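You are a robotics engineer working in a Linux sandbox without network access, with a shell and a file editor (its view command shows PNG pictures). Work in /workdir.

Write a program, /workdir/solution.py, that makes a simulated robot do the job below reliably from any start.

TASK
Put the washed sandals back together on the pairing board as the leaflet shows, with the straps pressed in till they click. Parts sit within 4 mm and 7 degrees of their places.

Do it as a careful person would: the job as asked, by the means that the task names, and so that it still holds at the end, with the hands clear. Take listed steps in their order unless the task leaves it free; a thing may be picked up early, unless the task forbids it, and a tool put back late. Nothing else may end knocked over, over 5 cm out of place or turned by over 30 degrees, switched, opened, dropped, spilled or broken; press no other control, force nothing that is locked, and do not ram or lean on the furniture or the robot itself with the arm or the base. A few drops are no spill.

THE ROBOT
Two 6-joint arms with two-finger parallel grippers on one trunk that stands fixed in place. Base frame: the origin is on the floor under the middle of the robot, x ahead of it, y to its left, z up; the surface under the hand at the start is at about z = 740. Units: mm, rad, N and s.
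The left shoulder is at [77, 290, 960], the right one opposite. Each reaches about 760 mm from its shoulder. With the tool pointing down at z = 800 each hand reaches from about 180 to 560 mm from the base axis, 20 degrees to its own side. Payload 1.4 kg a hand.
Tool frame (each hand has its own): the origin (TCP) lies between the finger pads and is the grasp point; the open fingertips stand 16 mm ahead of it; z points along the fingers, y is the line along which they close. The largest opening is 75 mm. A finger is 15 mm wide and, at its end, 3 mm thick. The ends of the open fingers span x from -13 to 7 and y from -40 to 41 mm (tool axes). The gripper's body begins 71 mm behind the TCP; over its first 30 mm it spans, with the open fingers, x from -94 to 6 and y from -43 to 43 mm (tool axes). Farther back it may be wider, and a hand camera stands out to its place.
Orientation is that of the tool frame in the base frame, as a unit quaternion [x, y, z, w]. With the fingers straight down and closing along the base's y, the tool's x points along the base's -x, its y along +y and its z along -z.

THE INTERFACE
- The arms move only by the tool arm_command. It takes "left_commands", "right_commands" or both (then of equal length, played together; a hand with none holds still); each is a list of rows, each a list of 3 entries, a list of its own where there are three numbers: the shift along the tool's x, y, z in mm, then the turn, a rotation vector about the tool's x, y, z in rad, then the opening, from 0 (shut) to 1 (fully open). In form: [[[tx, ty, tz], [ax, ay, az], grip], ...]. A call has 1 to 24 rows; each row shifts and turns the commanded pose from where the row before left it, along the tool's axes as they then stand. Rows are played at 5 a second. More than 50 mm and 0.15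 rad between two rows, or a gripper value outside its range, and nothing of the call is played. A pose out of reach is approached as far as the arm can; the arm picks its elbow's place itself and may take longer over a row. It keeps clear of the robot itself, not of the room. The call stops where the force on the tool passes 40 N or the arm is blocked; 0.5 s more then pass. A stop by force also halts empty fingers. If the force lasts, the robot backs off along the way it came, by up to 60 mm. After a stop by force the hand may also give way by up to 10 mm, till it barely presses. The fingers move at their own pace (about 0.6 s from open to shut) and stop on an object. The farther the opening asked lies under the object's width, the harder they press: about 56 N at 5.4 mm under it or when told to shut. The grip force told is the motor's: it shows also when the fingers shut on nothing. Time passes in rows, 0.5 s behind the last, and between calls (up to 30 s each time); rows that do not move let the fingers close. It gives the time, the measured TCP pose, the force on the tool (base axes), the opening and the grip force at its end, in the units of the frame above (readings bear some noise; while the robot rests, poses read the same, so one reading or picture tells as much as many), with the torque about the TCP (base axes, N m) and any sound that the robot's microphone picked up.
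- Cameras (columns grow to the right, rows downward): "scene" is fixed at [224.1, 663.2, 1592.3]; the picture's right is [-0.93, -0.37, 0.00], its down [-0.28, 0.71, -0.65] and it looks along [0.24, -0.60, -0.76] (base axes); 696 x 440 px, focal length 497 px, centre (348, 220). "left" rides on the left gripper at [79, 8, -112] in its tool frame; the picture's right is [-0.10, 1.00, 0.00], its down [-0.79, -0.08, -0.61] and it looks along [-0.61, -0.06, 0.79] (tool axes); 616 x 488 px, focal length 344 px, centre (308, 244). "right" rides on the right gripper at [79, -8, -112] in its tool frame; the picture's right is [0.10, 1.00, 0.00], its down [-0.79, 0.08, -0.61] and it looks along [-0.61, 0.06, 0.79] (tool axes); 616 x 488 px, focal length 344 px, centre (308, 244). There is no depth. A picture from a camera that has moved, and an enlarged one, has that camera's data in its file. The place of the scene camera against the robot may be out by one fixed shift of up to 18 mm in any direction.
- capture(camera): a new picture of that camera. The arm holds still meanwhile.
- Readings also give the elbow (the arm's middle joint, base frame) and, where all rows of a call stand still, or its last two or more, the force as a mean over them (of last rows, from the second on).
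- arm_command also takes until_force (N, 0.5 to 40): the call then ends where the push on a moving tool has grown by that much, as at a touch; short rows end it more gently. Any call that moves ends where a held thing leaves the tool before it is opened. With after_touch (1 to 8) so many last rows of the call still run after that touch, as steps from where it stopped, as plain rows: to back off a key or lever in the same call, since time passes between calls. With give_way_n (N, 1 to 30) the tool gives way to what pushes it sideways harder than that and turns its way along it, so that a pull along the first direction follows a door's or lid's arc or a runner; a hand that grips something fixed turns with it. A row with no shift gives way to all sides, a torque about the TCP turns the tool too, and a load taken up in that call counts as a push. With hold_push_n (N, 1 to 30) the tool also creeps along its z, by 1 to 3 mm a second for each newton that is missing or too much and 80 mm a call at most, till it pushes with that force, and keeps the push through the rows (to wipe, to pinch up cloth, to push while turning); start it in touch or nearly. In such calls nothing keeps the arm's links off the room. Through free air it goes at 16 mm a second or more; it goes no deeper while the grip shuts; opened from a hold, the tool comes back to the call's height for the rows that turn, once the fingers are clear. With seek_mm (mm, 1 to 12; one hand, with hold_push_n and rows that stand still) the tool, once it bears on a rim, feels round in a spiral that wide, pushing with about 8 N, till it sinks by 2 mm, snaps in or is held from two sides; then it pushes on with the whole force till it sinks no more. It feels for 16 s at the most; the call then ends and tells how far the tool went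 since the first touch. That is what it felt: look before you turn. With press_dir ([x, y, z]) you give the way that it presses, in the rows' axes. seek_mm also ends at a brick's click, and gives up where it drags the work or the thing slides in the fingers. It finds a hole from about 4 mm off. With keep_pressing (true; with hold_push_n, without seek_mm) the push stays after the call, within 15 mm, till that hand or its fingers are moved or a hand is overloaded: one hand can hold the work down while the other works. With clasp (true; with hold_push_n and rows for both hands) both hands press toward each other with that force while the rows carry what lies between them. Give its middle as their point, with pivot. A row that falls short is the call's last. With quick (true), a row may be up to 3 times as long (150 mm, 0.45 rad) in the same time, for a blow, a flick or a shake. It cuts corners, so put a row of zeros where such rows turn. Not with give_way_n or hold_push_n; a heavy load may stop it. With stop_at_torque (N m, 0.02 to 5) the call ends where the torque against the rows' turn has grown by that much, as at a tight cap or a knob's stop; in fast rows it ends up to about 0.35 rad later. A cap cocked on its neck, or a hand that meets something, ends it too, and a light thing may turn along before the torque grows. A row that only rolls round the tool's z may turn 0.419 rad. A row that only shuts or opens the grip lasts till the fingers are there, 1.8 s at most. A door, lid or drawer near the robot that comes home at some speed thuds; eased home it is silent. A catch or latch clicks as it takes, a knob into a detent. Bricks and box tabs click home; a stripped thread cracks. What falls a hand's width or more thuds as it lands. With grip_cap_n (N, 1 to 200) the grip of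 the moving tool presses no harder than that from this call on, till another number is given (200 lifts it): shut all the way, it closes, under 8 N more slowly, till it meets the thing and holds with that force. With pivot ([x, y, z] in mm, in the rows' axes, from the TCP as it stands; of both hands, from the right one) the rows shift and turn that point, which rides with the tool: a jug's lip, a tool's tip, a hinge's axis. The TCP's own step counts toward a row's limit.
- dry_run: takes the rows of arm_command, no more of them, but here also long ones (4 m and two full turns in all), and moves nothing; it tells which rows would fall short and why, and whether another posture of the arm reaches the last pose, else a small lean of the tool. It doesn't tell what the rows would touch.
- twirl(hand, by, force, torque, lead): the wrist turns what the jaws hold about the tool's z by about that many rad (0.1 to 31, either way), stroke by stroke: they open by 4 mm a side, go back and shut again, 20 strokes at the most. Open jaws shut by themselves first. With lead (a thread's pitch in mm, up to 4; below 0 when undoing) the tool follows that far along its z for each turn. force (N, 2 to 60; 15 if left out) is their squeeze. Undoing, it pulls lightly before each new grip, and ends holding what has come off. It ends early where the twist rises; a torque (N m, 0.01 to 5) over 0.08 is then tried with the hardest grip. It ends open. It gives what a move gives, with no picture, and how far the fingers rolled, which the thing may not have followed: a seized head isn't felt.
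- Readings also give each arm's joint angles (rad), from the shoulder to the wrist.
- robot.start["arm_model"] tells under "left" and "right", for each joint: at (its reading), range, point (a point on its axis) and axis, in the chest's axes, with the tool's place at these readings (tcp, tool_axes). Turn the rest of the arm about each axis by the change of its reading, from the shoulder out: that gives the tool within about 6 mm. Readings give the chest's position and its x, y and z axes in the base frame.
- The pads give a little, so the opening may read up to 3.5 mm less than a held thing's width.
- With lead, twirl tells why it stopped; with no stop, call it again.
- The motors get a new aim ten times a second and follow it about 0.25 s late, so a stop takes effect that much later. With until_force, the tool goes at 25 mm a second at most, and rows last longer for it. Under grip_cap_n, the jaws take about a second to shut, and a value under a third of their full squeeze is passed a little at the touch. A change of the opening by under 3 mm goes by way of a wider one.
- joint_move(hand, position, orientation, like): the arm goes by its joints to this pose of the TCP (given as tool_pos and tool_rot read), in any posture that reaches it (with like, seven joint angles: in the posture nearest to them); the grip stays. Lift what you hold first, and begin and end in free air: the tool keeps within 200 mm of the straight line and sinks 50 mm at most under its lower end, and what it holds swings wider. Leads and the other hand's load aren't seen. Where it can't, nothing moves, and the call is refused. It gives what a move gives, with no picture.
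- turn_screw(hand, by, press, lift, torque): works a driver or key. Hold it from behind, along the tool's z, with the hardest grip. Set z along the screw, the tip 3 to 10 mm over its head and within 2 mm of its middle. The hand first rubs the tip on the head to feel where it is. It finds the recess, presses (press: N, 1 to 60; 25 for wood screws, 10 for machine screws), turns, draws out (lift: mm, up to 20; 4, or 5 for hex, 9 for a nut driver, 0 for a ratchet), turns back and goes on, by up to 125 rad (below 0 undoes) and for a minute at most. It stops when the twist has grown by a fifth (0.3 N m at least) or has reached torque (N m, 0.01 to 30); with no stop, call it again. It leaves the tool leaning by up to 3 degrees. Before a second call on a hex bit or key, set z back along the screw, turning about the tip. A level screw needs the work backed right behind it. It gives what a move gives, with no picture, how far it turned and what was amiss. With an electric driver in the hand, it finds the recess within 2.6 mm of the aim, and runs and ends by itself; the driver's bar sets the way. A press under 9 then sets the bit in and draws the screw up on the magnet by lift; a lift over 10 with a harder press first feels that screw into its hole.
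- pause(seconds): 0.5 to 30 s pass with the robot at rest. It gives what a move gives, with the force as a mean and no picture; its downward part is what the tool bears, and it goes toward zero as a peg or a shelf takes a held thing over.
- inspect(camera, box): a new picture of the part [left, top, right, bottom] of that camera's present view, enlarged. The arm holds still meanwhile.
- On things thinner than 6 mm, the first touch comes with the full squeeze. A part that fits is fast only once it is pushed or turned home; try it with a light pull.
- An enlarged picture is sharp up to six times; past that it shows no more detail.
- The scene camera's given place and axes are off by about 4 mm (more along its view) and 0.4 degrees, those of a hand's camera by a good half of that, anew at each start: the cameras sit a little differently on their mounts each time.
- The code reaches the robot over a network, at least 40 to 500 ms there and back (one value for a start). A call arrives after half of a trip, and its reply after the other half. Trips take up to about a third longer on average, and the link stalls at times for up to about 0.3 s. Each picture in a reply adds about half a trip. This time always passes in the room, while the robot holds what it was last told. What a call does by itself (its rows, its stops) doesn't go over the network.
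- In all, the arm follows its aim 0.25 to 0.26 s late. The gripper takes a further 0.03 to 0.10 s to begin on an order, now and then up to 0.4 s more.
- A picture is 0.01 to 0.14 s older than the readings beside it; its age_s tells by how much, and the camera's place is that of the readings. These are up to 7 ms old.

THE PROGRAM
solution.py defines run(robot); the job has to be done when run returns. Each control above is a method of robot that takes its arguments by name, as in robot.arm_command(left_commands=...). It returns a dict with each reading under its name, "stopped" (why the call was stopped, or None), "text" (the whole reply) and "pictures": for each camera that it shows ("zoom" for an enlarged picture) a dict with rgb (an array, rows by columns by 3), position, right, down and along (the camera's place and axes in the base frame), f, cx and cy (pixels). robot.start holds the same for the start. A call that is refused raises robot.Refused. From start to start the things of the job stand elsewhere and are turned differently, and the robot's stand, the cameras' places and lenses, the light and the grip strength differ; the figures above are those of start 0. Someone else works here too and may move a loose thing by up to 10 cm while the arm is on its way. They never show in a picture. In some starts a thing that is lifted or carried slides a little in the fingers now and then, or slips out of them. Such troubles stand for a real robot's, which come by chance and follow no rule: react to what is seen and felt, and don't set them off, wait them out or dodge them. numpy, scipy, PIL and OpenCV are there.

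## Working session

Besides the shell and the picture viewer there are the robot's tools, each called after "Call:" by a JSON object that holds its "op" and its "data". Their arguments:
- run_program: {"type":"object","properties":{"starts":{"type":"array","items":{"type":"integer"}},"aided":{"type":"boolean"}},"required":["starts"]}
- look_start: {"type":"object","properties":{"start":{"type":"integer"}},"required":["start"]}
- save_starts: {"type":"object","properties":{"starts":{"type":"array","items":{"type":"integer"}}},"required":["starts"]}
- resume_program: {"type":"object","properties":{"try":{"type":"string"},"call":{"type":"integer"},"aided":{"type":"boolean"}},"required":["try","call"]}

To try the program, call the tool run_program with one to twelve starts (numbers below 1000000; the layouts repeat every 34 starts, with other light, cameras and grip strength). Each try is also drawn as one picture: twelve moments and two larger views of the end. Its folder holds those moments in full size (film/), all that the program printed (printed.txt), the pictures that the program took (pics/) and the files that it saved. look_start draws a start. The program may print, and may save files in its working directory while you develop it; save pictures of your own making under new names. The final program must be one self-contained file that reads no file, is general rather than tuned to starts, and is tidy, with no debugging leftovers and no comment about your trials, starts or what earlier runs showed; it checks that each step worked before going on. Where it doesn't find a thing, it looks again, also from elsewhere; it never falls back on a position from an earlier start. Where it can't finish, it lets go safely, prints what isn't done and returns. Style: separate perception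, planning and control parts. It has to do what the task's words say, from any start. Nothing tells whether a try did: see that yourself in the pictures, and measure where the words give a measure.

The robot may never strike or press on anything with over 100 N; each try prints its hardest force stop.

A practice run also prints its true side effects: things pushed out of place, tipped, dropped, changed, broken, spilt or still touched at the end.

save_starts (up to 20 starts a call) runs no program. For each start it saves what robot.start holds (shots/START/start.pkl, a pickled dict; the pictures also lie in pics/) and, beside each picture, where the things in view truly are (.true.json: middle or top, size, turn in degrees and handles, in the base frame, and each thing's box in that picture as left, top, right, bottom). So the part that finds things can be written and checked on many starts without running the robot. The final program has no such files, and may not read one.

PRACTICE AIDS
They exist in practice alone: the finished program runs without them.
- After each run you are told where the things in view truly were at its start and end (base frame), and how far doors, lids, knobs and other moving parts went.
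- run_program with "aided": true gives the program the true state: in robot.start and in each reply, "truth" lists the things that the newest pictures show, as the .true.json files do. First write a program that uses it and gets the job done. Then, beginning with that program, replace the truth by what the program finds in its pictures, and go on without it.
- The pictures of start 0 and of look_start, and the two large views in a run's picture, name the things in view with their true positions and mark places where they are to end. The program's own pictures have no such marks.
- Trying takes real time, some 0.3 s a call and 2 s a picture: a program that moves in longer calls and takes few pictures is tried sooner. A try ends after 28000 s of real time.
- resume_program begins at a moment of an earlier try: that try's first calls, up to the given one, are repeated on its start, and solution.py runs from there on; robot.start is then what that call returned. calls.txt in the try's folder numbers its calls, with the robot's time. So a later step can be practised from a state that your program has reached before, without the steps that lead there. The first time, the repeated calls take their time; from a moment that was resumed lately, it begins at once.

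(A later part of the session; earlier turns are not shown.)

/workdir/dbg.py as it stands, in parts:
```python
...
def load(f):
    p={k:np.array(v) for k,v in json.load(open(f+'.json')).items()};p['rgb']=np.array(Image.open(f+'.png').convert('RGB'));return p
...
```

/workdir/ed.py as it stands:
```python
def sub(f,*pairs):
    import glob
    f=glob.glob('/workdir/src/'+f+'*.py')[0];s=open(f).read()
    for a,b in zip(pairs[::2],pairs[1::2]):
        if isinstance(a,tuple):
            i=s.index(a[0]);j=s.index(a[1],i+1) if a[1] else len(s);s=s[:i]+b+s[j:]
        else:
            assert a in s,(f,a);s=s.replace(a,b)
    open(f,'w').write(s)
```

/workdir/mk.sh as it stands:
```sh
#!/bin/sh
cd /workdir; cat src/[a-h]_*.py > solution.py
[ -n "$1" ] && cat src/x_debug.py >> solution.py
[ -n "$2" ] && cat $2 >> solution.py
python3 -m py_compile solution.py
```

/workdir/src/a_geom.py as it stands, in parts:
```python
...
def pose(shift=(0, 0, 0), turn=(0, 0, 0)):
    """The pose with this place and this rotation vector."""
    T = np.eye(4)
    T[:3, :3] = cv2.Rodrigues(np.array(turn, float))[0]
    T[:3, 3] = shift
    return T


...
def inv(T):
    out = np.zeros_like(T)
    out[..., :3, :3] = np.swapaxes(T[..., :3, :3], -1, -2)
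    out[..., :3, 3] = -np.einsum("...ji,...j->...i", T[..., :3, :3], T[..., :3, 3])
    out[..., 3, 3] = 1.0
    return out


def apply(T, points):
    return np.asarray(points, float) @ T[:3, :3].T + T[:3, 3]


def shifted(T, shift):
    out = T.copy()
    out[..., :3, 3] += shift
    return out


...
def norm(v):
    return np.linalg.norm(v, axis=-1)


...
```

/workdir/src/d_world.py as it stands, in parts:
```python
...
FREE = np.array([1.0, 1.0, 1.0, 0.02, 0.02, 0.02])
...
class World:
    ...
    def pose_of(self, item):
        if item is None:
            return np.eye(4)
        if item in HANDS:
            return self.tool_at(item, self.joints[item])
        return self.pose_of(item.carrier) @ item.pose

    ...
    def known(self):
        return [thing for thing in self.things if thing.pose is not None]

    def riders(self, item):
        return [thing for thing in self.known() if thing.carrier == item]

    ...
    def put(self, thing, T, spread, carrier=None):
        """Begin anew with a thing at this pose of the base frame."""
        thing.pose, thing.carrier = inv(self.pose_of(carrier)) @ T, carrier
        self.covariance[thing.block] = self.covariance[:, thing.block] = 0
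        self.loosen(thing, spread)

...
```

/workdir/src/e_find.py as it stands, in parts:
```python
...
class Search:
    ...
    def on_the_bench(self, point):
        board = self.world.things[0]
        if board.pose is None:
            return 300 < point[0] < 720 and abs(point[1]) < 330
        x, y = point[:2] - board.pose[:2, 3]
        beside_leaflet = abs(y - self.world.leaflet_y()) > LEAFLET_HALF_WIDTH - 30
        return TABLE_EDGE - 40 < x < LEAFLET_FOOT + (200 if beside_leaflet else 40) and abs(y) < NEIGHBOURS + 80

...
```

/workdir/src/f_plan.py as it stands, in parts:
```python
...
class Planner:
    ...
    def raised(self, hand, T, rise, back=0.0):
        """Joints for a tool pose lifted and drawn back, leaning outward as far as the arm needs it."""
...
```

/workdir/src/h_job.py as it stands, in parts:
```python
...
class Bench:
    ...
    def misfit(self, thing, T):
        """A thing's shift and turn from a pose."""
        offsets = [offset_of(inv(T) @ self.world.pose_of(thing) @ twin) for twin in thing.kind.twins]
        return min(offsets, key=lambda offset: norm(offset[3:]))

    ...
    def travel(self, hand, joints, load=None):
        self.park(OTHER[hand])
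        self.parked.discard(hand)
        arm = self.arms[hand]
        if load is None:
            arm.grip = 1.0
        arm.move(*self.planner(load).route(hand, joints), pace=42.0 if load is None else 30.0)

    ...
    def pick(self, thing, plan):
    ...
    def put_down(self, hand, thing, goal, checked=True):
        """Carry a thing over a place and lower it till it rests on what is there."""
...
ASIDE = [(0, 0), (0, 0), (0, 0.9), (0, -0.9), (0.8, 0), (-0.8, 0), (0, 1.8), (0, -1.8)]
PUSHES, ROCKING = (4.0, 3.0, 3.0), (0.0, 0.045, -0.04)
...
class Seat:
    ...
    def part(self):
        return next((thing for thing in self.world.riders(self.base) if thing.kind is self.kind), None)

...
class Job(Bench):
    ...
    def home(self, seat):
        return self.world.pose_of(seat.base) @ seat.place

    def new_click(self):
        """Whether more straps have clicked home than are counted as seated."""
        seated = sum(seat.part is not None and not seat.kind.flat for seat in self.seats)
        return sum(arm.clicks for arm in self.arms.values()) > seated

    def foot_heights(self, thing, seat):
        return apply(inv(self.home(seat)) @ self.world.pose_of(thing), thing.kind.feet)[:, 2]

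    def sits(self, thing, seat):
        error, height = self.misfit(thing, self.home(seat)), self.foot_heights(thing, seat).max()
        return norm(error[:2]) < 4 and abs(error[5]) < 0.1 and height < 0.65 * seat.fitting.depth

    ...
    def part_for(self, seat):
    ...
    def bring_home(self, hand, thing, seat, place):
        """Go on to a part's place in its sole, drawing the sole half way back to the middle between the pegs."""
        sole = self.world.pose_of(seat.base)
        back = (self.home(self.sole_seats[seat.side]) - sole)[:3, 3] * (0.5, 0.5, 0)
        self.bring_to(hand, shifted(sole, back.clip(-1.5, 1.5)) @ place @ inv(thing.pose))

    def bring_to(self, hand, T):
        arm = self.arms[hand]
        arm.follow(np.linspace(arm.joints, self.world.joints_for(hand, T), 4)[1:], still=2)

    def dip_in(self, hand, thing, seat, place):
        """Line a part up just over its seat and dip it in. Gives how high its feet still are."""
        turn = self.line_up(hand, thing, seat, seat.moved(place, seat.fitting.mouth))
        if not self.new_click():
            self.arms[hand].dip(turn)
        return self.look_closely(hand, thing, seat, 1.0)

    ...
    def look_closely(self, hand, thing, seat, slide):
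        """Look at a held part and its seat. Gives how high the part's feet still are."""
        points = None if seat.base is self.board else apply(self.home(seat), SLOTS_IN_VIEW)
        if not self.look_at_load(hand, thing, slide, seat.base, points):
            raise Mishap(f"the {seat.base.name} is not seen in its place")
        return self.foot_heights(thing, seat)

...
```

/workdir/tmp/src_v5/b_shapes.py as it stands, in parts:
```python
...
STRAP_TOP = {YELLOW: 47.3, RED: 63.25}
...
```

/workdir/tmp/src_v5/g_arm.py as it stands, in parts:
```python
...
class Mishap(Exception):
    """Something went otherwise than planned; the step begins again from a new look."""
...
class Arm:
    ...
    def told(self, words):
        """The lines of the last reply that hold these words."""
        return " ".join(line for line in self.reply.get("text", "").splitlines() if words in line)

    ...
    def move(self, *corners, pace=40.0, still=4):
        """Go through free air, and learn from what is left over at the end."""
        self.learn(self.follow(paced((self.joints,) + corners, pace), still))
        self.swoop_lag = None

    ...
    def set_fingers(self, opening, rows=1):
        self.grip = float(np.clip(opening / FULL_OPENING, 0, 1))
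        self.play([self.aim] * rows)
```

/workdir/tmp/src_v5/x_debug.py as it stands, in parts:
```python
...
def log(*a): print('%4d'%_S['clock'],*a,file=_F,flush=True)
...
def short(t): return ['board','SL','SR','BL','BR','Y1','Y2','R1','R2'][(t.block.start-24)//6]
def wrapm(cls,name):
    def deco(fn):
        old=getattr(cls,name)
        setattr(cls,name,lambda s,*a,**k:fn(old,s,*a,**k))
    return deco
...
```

```bash
cd /workdir && grep -l -E "heard[^']*pop" runs/*/printed.txt runs/*/log.txt 2>/dev/null; for f in $(grep -l -E "heard[^']*pop" runs/0[01]*/log.txt runs/0[01]*/printed.txt 2>/dev/null); do echo $f; grep -v '      p' $f | grep -B5 -A4 -E "heard[^']*pop" | cut -c1-140; done; python3 - <<'E'
import pickle
T=pickle.load(open('runs/027_start120/dbg.pkl','rb'))[2]
for n in sorted(T)[-14:]:
    t=T[n];t=(t['things'] if isinstance(t,dict) else t) or []
    print(n,[(x['name'][:9],*x['centre'],x['tilt']) for x in t if 'centre' in x and -150<x['centre'][1]<-70 and x['centre'][0]<600])
E
```

```text
runs/015_start23/log.txt
runs/027_start120/log.txt
runs/015_start23/log.txt
 822     misfit pick R1 [ 3.7  0.1 -1.2  0.2 -1.6 -0.1]
 825    TOLD left None ['stops so far: 1']
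 829    TOLD left None ['stops so far: 1']
 833    TOLD left None ['stops so far: 1']
 837    TOLD left None ['stops so far: 1']
 838    TOLD left None ['heard: pop', 'stops so far: 1']
 841    TOLD left None ['heard: snap', 'stops so far: 1']
 841   in hand [-0.2  1.4  0.3  0.2  0.2  0. ] width 27.2
 844    TOLD left None ['stops so far: 1']
 844 MISHAP the left sole is not seen
--
 919    TOLD right None ['stops so far: 1']
 923    TOLD right None ['stops so far: 1']
 925    TOLD right None ['stops so far: 1']
 927    TOLD right None ['stops so far: 1']
 927   in hand [ 2.2 -0.2  1.  -0.6 -2.6 -0.4] width 27.2
 932    TOLD right None ['heard: pop', 'stops so far: 1']
 932 MISHAP the right sole is not seen
 934    TOLD right None ['stops so far: 1']
 939    TOLD right None ['stops so far: 1']
 941    TOLD right None ['stops so far: 1']
102 [('right san', 502.0, -106.0, 764.0, 3), ('right cor', 503.0, -105.0, 773.0, 3), ('yellow to', 544.0, -106.0, 784.0, 3), ('red inste', 485.0, -106.0, 795.0, 3)]
103 [('right san', 502.0, -106.0, 764.0, 3), ('right cor', 503.0, -105.0, 773.0, 3), ('yellow to', 544.0, -106.0, 784.0, 3), ('red inste', 485.0, -106.0, 795.0, 3)]
104 [('right san', 502.0, -106.0, 764.0, 3), ('right cor', 503.0, -105.0, 773.0, 3), ('yellow to', 544.0, -106.0, 784.0, 3), ('red inste', 485.0, -106.0, 795.0, 3)]
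105 [('right san', 502.0, -106.0, 764.0, 3), ('right cor', 503.0, -105.0, 773.0, 3), ('yellow to', 544.0, -106.0, 784.0, 3), ('red inste', 485.0, -106.0, 795.0, 3)]
106 [('right san', 497.0, -108.0, 796.0, 4), ('right cor', 498.0, -107.0, 805.0, 4), ('yellow to', 539.0, -108.0, 815.0, 4), ('red inste', 481.0, -108.0, 827.0, 4)]
107 [('right san', 505.0, -110.0, 790.0, 1), ('right cor', 506.0, -109.0, 799.0, 1), ('yellow to', 547.0, -110.0, 811.0, 1), ('red inste', 488.0, -110.0, 820.0, 1)]
108 [('right san', 510.0, -105.0, 773.0, 1), ('right cor', 510.0, -104.0, 782.0, 1), ('yellow to', 551.0, -105.0, 796.0, 1), ('red inste', 491.0, -105.0, 803.0, 1)]
109 [('right san', 512.0, -106.0, 771.0, 1), ('right cor', 513.0, -105.0, 780.0, 1), ('yellow to', 553.0, -106.0, 794.0, 1), ('red inste', 494.0, -106.0, 801.0, 1)]
110 [('right san', 509.0, -108.0, 760.0, 0), ('right cor', 509.0, -107.0, 769.0, 0), ('yellow to', 549.0, -108.0, 782.0, 0), ('red inste', 490.0, -108.0, 790.0, 0)]
111 [('right san', 509.0, -108.0, 760.0, 0), ('right cor', 509.0, -107.0, 769.0, 0), ('yellow to', 549.0, -108.0, 782.0, 0), ('red inste', 491.0, -108.0, 790.0, 0)]
112 [('right san', 509.0, -108.0, 760.0, 0), ('right cor', 509.0, -107.0, 769.0, 0), ('yellow to', 549.0, -108.0, 782.0, 0), ('red inste', 491.0, -108.0, 790.0, 0)]
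113 [('right san', 509.0, -108.0, 760.0, 0), ('right cor', 509.0, -107.0, 769.0, 0), ('yellow to', 549.0, -108.0, 782.0, 0), ('red inste', 491.0, -108.0, 790.0, 0)]
114 [('right san', 509.0, -108.0, 760.0, 0), ('right cor', 509.0, -107.0, 769.0, 0), ('yellow to', 549.0, -108.0, 782.0, 0), ('red inste', 491.0, -108.0, 790.0, 0)]
115 [('right san', 509.0, -108.0, 760.0, 0), ('right cor', 509.0, -107.0, 769.0, 0), ('yellow to', 549.0, -108.0, 782.0, 0), ('red inste', 491.0, -108.0, 790.0, 0)]
```

```bash
cd /workdir && cat > tmp/e.py <<'E'
from ed import sub
sub('a_','from collections import','import re\nfrom collections import')
sub('e_',''' in zip(stats[1:, 4], points) if self.on_the_bench(point)]''',''' in zip(stats[1:, 4], points)
                   if self.on_the_bench(point)]''')
sub('d_','''        self.pose, self.carrier, self.last_place = None, None, None
''','''        self.pose, self.carrier, self.last_place, self.clicked = None, None, None, False
''','''    def joint_errors(''','''    def note_catch(self, hand, clicked):
        """A strap was heard to click home or to pop loose: the one nearest to this hand that can have done so."""
        straps = [thing for thing in self.known() if not thing.kind.flat and thing.clicked != clicked]
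        straps.sort(key=lambda strap: norm(apply(self.pose_of(strap), strap.kind.middle) - self.pose_of(hand)[:3, 3]))
        if straps:
            straps[0].clicked = clicked

    def joint_errors(''')
sub('g_','self.swoop_lag, self.clicks = None, 0','self.swoop_lag = None',
'''        self.clicks += ("snap" in self.told("heard:")) - ("pop" in self.told("heard:"))
''','''        for sound in re.findall("snap|pop", self.told("heard:")):
            self.world.note_catch(self.hand, sound == "snap")
''')
sub('h_','''    def new_click(self):
        """Whether more straps have clicked home than are counted as seated."""
        seated = sum(seat.part is not None and not seat.kind.flat for seat in self.seats)
        return sum(arm.clicks for arm in self.arms.values()) > seated

''','',
'''    def pick(self, thing, plan):
        world, hand, arm = self.world, plan.hand, self.arms[plan.hand]
        planner, planned = self.planner(thing), thing.pose
        self.travel(hand, planner.raised(''','''    def take_hold(self, thing, plan):
        """Go over a thing, see that it is still there, and close the fingers on it."""
        world, hand, arm, planned = self.world, plan.hand, self.arms[plan.hand], thing.pose
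        self.travel(hand, self.planner(thing).raised(''',
'''        arm.move(planner.raised(hand, world.pose_of(hand), 25), planner.raised(hand, world.pose_of(hand), 45), pace=15.0)
''','''
    def lift(self, hand, thing):
        planner, here = self.planner(thing), self.world.pose_of(hand)
        thing.clicked = False
        self.arms[hand].move(planner.raised(hand, here, 25), planner.raised(hand, here, 45), pace=15.0)
''',
'''    def moved(self''','''    @property
    def done(self):
        return self.part is not None and (self.kind.flat or self.part.clicked)

    def moved(self''',
'for seat in self.seats if seat.part is None]\n        print','for seat in self.seats if not seat.done]\n        print',
'empty = [seat for seat in step if seat.part is None]','empty = [seat for seat in step if not seat.done]',
'''        thing = self.part_for(seat)
        if self.sits(thing, seat) and (seat.kind.flat or self.new_click()):
''','''        if seat.part is not None:
            self.world.put(seat.part, self.world.pose_of(seat.part), FREE)
        thing = self.part_for(seat)
        sitting = self.sits(thing, seat)
        if sitting and (seat.kind.flat or thing.clicked):
''','''        self.pick(thing, plan)
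        if plan.final:
            self.put_in(plan.hand, thing, seat)
        else:
            self.put_down(plan.hand, thing, plan.goal)
''','''        self.take_hold(thing, plan)
        if not plan.final:
            self.lift(plan.hand, thing)
            self.put_down(plan.hand, thing, plan.goal)
            return
        if sitting:
            self.look_closely(plan.hand, thing, seat, 1.0)
        else:
            self.carry_over(plan.hand, thing, seat)
        self.put_in(plan.hand, thing, seat)
''','''    def put_in(self, hand, thing, seat):
        world = self.world
        for rise in (36, 24):
            tool = world.pose_of(seat.base)''','''    def carry_over(self, hand, thing, seat):
        """Bring a part over its seat, so low that the seat is seen."""
        self.lift(hand, thing)
        for rise in (36, 24):
            tool = self.world.pose_of(seat.base)''','''                break
        insert = ''','''                return

    def put_in(self, hand, thing, seat):
        world = self.world
        insert = ''','''            if not self.new_click():
                raise''','''            if not thing.clicked:
                raise''',
'''        for aside in ASIDE:
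            if self.dip_in(hand, thing, seat, shifted(place, (*aside, 0))).max() < seat.fitting.depth - 1.5:
                for roll in np.copysign(1, self.misfit(thing, self.home(seat))[1]) * np.array(ROCKING):
                    if not self.new_click():
                        self.bring_home(hand, thing, seat, seat.moved(place, pose(turn=(roll, 0, 0))))
                        self.press_till_click(self.arms[hand])
            if self.new_click():
                return
        raise Mishap("it does not click into its slots")

    def press_till_click(self, arm):
        for force in PUSHES:
            if not self.new_click():
''','''        def pressed_home():
            if self.foot_heights(thing, seat).max() < seat.fitting.depth - 1.5:
                for roll in np.copysign(1, self.misfit(thing, self.home(seat))[1]) * np.array(ROCKING):
                    if not thing.clicked:
                        self.bring_home(hand, thing, seat, seat.moved(place, pose(turn=(roll, 0, 0))))
                        self.press_till_click(self.arms[hand], thing)
            return thing.clicked

        for aside in ASIDE:
            if pressed_home():
                return
            self.dip_in(hand, thing, seat, shifted(place, (*aside, 0)))
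        if not pressed_home():
            raise Mishap("it does not click into its slots")

    def press_till_click(self, arm, strap):
        for force in PUSHES:
            if not strap.clicked:
''','''        if not self.new_click():
            self.arms[hand].dip''','''        if not thing.clicked:
            self.arms[hand].dip''','or self.new_click():','or thing.clicked:')
sub('x_debug','''@wrapm(Bench,'pick')''','''@wrapm(Bench,'take_hold')''')
E
PYTHONPATH=. python3 tmp/e.py; grep -n "new_click\|\.pick(" src/[a-h]*.py; cat > tmp/force3.py <<'E'

_done=[]
@wrapm(Job,'centre_sandal')
def _(old,s,h,seat):
    old(s,h,seat)
    t=min([t for t in s.world.riders(seat.part) if not t.kind.flat],key=lambda t:norm(s.world.pose_of(t)[:2,3]-s.world.pose_of(h)[:2,3]))
    if t in _done: return
    _done.append(t);a=s.arms[h];T=s.world.pose_of(h);P=s.world.pose_of(t)@pose((0,0,STRAP_TOP[t.kind.hue]-4))
    for k in range(4):
        a.set_fingers(45,2)
        if not t.clicked: break
        s.bring_to(h,P@pose((0,0,0),(0,(.1,-.1,.15,-.15)[k],0))@inv(P)@T);a.set_fingers(0,3)
        if not t.clicked: break
    log('FORCED pop',short(t),k,not t.clicked)
E
./mk.sh dbg tmp/force3.py; for s in 145 161 157; do grep -n "PICK Y" runs/030_start$s/log.txt | head -1; done
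```

```text
164: 266 PICK Y2 left cost 0.2 final 1 at -0 lean -14 cant 0 tw 0 from 350,271,-5 to 548,153,0
130: 272 PICK Y1 left cost 0.6 final 1 at -0 lean 28 cant 0 tw 0 from 297,-91,153 to 503,26,-177
153: 277 PICK Y1 left cost 1.5 final 1 at -0 lean 35 cant 10 tw 0 from 370,-4,-2 to 562,23,2
```

Call:
{"op": "run_program", "data": {"starts": [161,157], "aided": true}}

```text
start 161: the program ran to its end; ended at 640 s after 350 calls; force stops 0; side effects: none; picture: runs/031_start161/film.png
truly, at the start (base frame, mm): left sandal sole middle [495.0, 290.0, 748.0], turned -95.0 degrees; left cork footbed middle [440.0, -463.0, 747.0], turned 33.0 degrees; right sandal sole middle [430.0, -275.0, 748.0], turned 0.0 degrees; right cork footbed middle [312.0, 352.0, 747.0], turned -107.0 degrees; yellow toe strap middle [517.0, -197.0, 764.0], turned 97.0 degrees; red instep strap middle [333.0, 193.0, 772.0], turned 53.0 degrees; yellow toe strap middle [283.0, -96.0, 764.0], turned -29.0 degrees; red instep strap middle [287.0, -246.0, 772.0], turned 24.0 degrees; leaflet middle [668.0, -41.0, 883.0], turned -88.0 degrees
truly, at the end (base frame, mm): left sandal sole middle [456.0, 6.0, 760.0], turned 0.0 degrees; left cork footbed middle [455.0, 6.0, 769.0], turned 0.0 degrees; right sandal sole middle [456.0, -109.0, 760.0], turned 0.0 degrees; right cork footbed middle [455.0, -109.0, 769.0], turned 0.0 degrees; yellow toe strap middle [497.0, -108.0, 782.0], turned 0.0 degrees; red instep strap middle [438.0, 6.0, 790.0], turned 0.0 degrees; yellow toe strap middle [497.0, 7.0, 782.0], turned 0.0 degrees; red instep strap middle [438.0, -109.0, 790.0], turned 0.0 degrees; red scrap tray middle [440.0, 600.0, 752.0], turned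 -90.0 degrees; steel sieve middle [345.0, -685.0, 748.0], turned -90.0 degrees; red drain bung middle [442.0, -685.0, 760.0], turned -90.0 degrees; wooden draining board middle [490.0, -685.0, 748.0], turned -90.0 degrees; blue roller brush middle [523.0, -685.0, 771.0], turned -90.0 degrees; leaflet middle [669.0, 600.0, 883.0], turned -90.0 degrees
right toe strap: it is not where it was seen before
Both sandals are together.

start 157: the program ran to its end; ended at 845 s after 472 calls; force stops 0; side effects: none; picture: runs/031_start157/film.png
truly, at the start (base frame, mm): left sandal sole middle [458.0, 173.0, 748.0], turned 8.0 degrees; left cork footbed middle [438.0, -521.0, 747.0], turned 150.0 degrees; right sandal sole middle [469.0, -299.0, 748.0], turned 89.0 degrees; right cork footbed middle [490.0, 385.0, 747.0], turned 20.0 degrees; yellow toe strap middle [357.0, -13.0, 764.0], turned -4.0 degrees; red instep strap middle [690.0, 290.0, 772.0], turned -24.0 degrees; yellow toe strap middle [348.0, -306.0, 764.0], turned -176.0 degrees; red instep strap middle [642.0, -362.0, 772.0], turned 178.0 degrees; red scrap tray middle [490.0, 600.0, 752.0], turned -90.0 degrees; leaflet middle [719.0, -64.0, 883.0], turned -90.0 degrees
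truly, at the end (base frame, mm): left sandal sole middle [510.0, 6.0, 760.0], turned 0.0 degrees; left cork footbed middle [509.0, 6.0, 769.0], turned 0.0 degrees; right sandal sole middle [509.0, -108.0, 760.0], turned -1.0 degrees; right cork footbed middle [510.0, -107.0, 769.0], turned -2.0 degrees; yellow toe strap middle [551.0, 6.0, 782.0], turned 0.0 degrees; red instep strap middle [492.0, 6.0, 790.0], turned 180.0 degrees; yellow toe strap middle [550.0, -108.0, 782.0], turned 179.0 degrees; red instep strap middle [491.0, -107.0, 790.0], turned 179.0 degrees; steel sieve middle [395.0, -685.0, 748.0], turned -90.0 degrees; red drain bung middle [492.0, -685.0, 760.0], turned -90.0 degrees; wooden draining board middle [540.0, -685.0, 748.0], turned -90.0 degrees; blue roller brush middle [573.0, -685.0, 771.0], turned -90.0 degrees
right toe strap: it is not where it was seen before
Both sandals are together.
```

```bash
cd /workdir && grep -E "FORCED|heard|PICK [YR]|PUT_IN [YR]" runs/031*/log.txt | cut -c1-220 | head -60; wc -l src/*.py
```

```text
runs/031_start157/log.txt: 281 PICK Y1 left cost 1.4 final 1 at -0 lean 35 cant 5 tw 0 from 369,-5,-2 to 560,23,2
runs/031_start157/log.txt: 318 TOLD left None ['heard: snap']
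runs/031_start157/log.txt: 327 TOLD left None ['heard: pop']
runs/031_start157/log.txt: 329 TOLD left None ['heard: snap']
runs/031_start157/log.txt: 332 TOLD left None ['heard: pop']
runs/031_start157/log.txt: 333 FORCED pop Y1 2 True
runs/031_start157/log.txt: 341 PUT_IN Y1 True ssDbP/bbb [ 0.  0.  0. -0.  0.  0.]
runs/031_start157/log.txt: 341 PICK Y1 left cost 1.6 final 1 at -0 lean 35 cant 10 tw 0 from 562,24,2 to 562,24,2
runs/031_start157/log.txt: 368 TOLD left None ['heard: snap']
runs/031_start157/log.txt: 380 PUT_IN Y1 True bP/bb [ 0.  0.  0.  0.  0. -0.]
runs/031_start157/log.txt: 380 PICK Y2 right cost 0.9 final 1 at -0 lean -14 cant 5 tw 0 from 369,-296,6 to 562,-94,2
runs/031_start157/log.txt: 424 TOLD right None ['heard: snap']
runs/031_start157/log.txt: 433 TOLD right None ['heard: pop']
runs/031_start157/log.txt: 434 FORCED pop Y2 1 True
runs/031_start157/log.txt: 440 PUT_IN Y2 True ssDbP/bb [ 0. -0. -0.  0.  0.  0.]
runs/031_start157/log.txt: 440 PICK Y2 right cost 1.3 final 1 at -0 lean -14 cant 10 tw 0 from 564,-94,1 to 564,-94,1
runs/031_start157/log.txt: 457 PICK Y2 right cost 3.3 final 0 at 14 lean 49 cant -0 tw 0 from 600,-96,-19 to 452,-229,-90
runs/031_start157/log.txt: 489 PICK Y2 right cost 1.4 final 1 at 0 lean 35 cant -5 tw 0 from 453,-232,91 to 564,-93,-179
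runs/031_start157/log.txt: 532 TOLD right None ['heard: snap']
runs/031_start157/log.txt: 542 PUT_IN Y2 True sssDbP/b [-0.  0.  0. -0.  0. -0.]
runs/031_start157/log.txt: 542 PICK R2 left cost 8.1 final 0 at 5 lean 49 cant 0 tw 0 from 693,315,158 to 452,148,105
runs/031_start157/log.txt: 579 PICK R2 left cost 0.5 final 1 at -0 lean 28 cant 0 tw 0 from 455,148,106 to 505,23,2
runs/031_start157/log.txt: 623 TOLD left None ['heard: snap']
runs/031_start157/log.txt: 638 TOLD left None ['heard: pop']
runs/031_start157/log.txt: 639 FORCED pop R2 2 True
runs/031_start157/log.txt: 662 PUT_IN R2 True sDssDbP/bbbb [ 0.3  0.1  0.9 -0.2  0.3 -0.2]
runs/031_start157/log.txt: 662 PICK R2 left cost 0.7 final 1 at -0 lean 21 cant 4 tw 0 from 505,23,3 to 504,23,3
runs/031_start157/log.txt: 686 TOLD left None ['heard: snap']
runs/031_start157/log.txt: 695 PUT_IN R2 True b/b [ 0. -0. -0.  0. -0.  0.]
runs/031_start157/log.txt: 695 PICK R1 right cost 6.4 final 0 at -4 lean 42 cant 0 tw 0 from 669,-340,-0 to 496,-204,-75
runs/031_start157/log.txt: 734 PICK R1 right cost 0.3 final 1 at -0 lean 28 cant 0 tw 0 from 496,-202,105 to 506,-93,-178
runs/031_start157/log.txt: 772 TOLD right None ['heard: snap']
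runs/031_start157/log.txt: 783 TOLD right None ['heard: pop']
runs/031_start157/log.txt: 784 TOLD right None ['heard: snap']
runs/031_start157/log.txt: 787 TOLD right None ['heard: pop']
runs/031_start157/log.txt: 788 FORCED pop R1 2 True
runs/031_start157/log.txt: 802 PUT_IN R1 True ssDbP/bbbb [ 0.4  0.   1.  -0.   0.1 -0. ]
runs/031_start157/log.txt: 802 PICK R1 right cost 0.6 final 1 at -0 lean 28 cant 0 tw 0 from 509,-90,1 to 508,-90,1
runs/031_start157/log.txt: 821 TOLD right None ['heard: snap']
runs/031_start157/log.txt: 830 PUT_IN R1 True bPP/b [-0.  0.  0. -0. -0. -0.]
runs/031_start161/log.txt: 261 PICK Y1 left cost 0.6 final 1 at -0 lean 28 cant 0 tw 0 from 297,-92,153 to 501,24,-177
runs/031_start161/log.txt: 305 TOLD left None ['heard: snap']
runs/031_start161/log.txt: 324 FORCED pop Y1 3 False
runs/031_start161/log.txt: 330 PUT_IN Y1 True sssDbP/bbbb [-0.  0. -0.  0. -0.  0.]
runs/031_start161/log.txt: 330 PICK Y2 right cost 0.1 final 1 at -0 lean 14 cant 0 tw 0 from 528,-182,100 to 503,-93,-178
runs/031_start161/log.txt: 374 TOLD right None ['heard: snap']
runs/031_start161/log.txt: 383 TOLD right None ['heard: pop']
runs/031_start161/log.txt: 384 FORCED pop Y2 1 True
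runs/031_start161/log.txt: 390 PUT_IN Y2 True ssDbP/bb [ 0.  0.  0. -0.  0.  0.]
runs/031_start161/log.txt: 390 PICK Y2 right cost 0.3 final 1 at -0 lean 21 cant 0 tw 0 from 507,-93,2 to 507,-93,2
runs/031_start161/log.txt: 411 PICK Y2 right cost 2.5 final 0 at 14 lean 33 cant -4 tw 0 from 506,-90,6 to 437,-210,-90
runs/031_start161/log.txt: 442 PICK Y2 right cost 0.4 final 1 at -0 lean -7 cant 0 tw 0 from 442,-213,90 to 507,-93,2
runs/031_start161/log.txt: 477 TOLD right None ['heard: snap']
runs/031_start161/log.txt: 485 PUT_IN Y2 True ssDbP/ [ 0.  0.  0. -0. -0. -0.]
runs/031_start161/log.txt: 485 PICK R1 left cost 0.0 final 1 at -0 lean 7 cant 0 tw 0 from 330,203,56 to 441,20,3
runs/031_start161/log.txt: 525 TOLD left None ['heard: snap']
runs/031_start161/log.txt: 551 FORCED pop R1 3 False
runs/031_start161/log.txt: 557 PUT_IN R1 True ssDbP/bbbbbbbb [ 0.  0.  0.  0. -0. -0.]
runs/031_start161/log.txt: 557 PICK R2 right cost 0.0 final 1 at -0 lean 0 cant 0 tw 0 from 301,-240,26 to 448,-96,2
runs/031_start161/log.txt: 600 TOLD right None ['heard: snap']
   183 src/a_geom.py
   193 src/b_shapes.py
   197 src/c_edges.py
   190 src/d_world.py
   215 src/e_find.py
   371 src/f_plan.py
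   139 src/g_arm.py
   558 src/h_job.py
    56 src/x_base.py
   113 src/x_debug.py
    26 src/x_exp.py
    33 src/x_probe.py
    13 src/x_run.py
  2287 total
```

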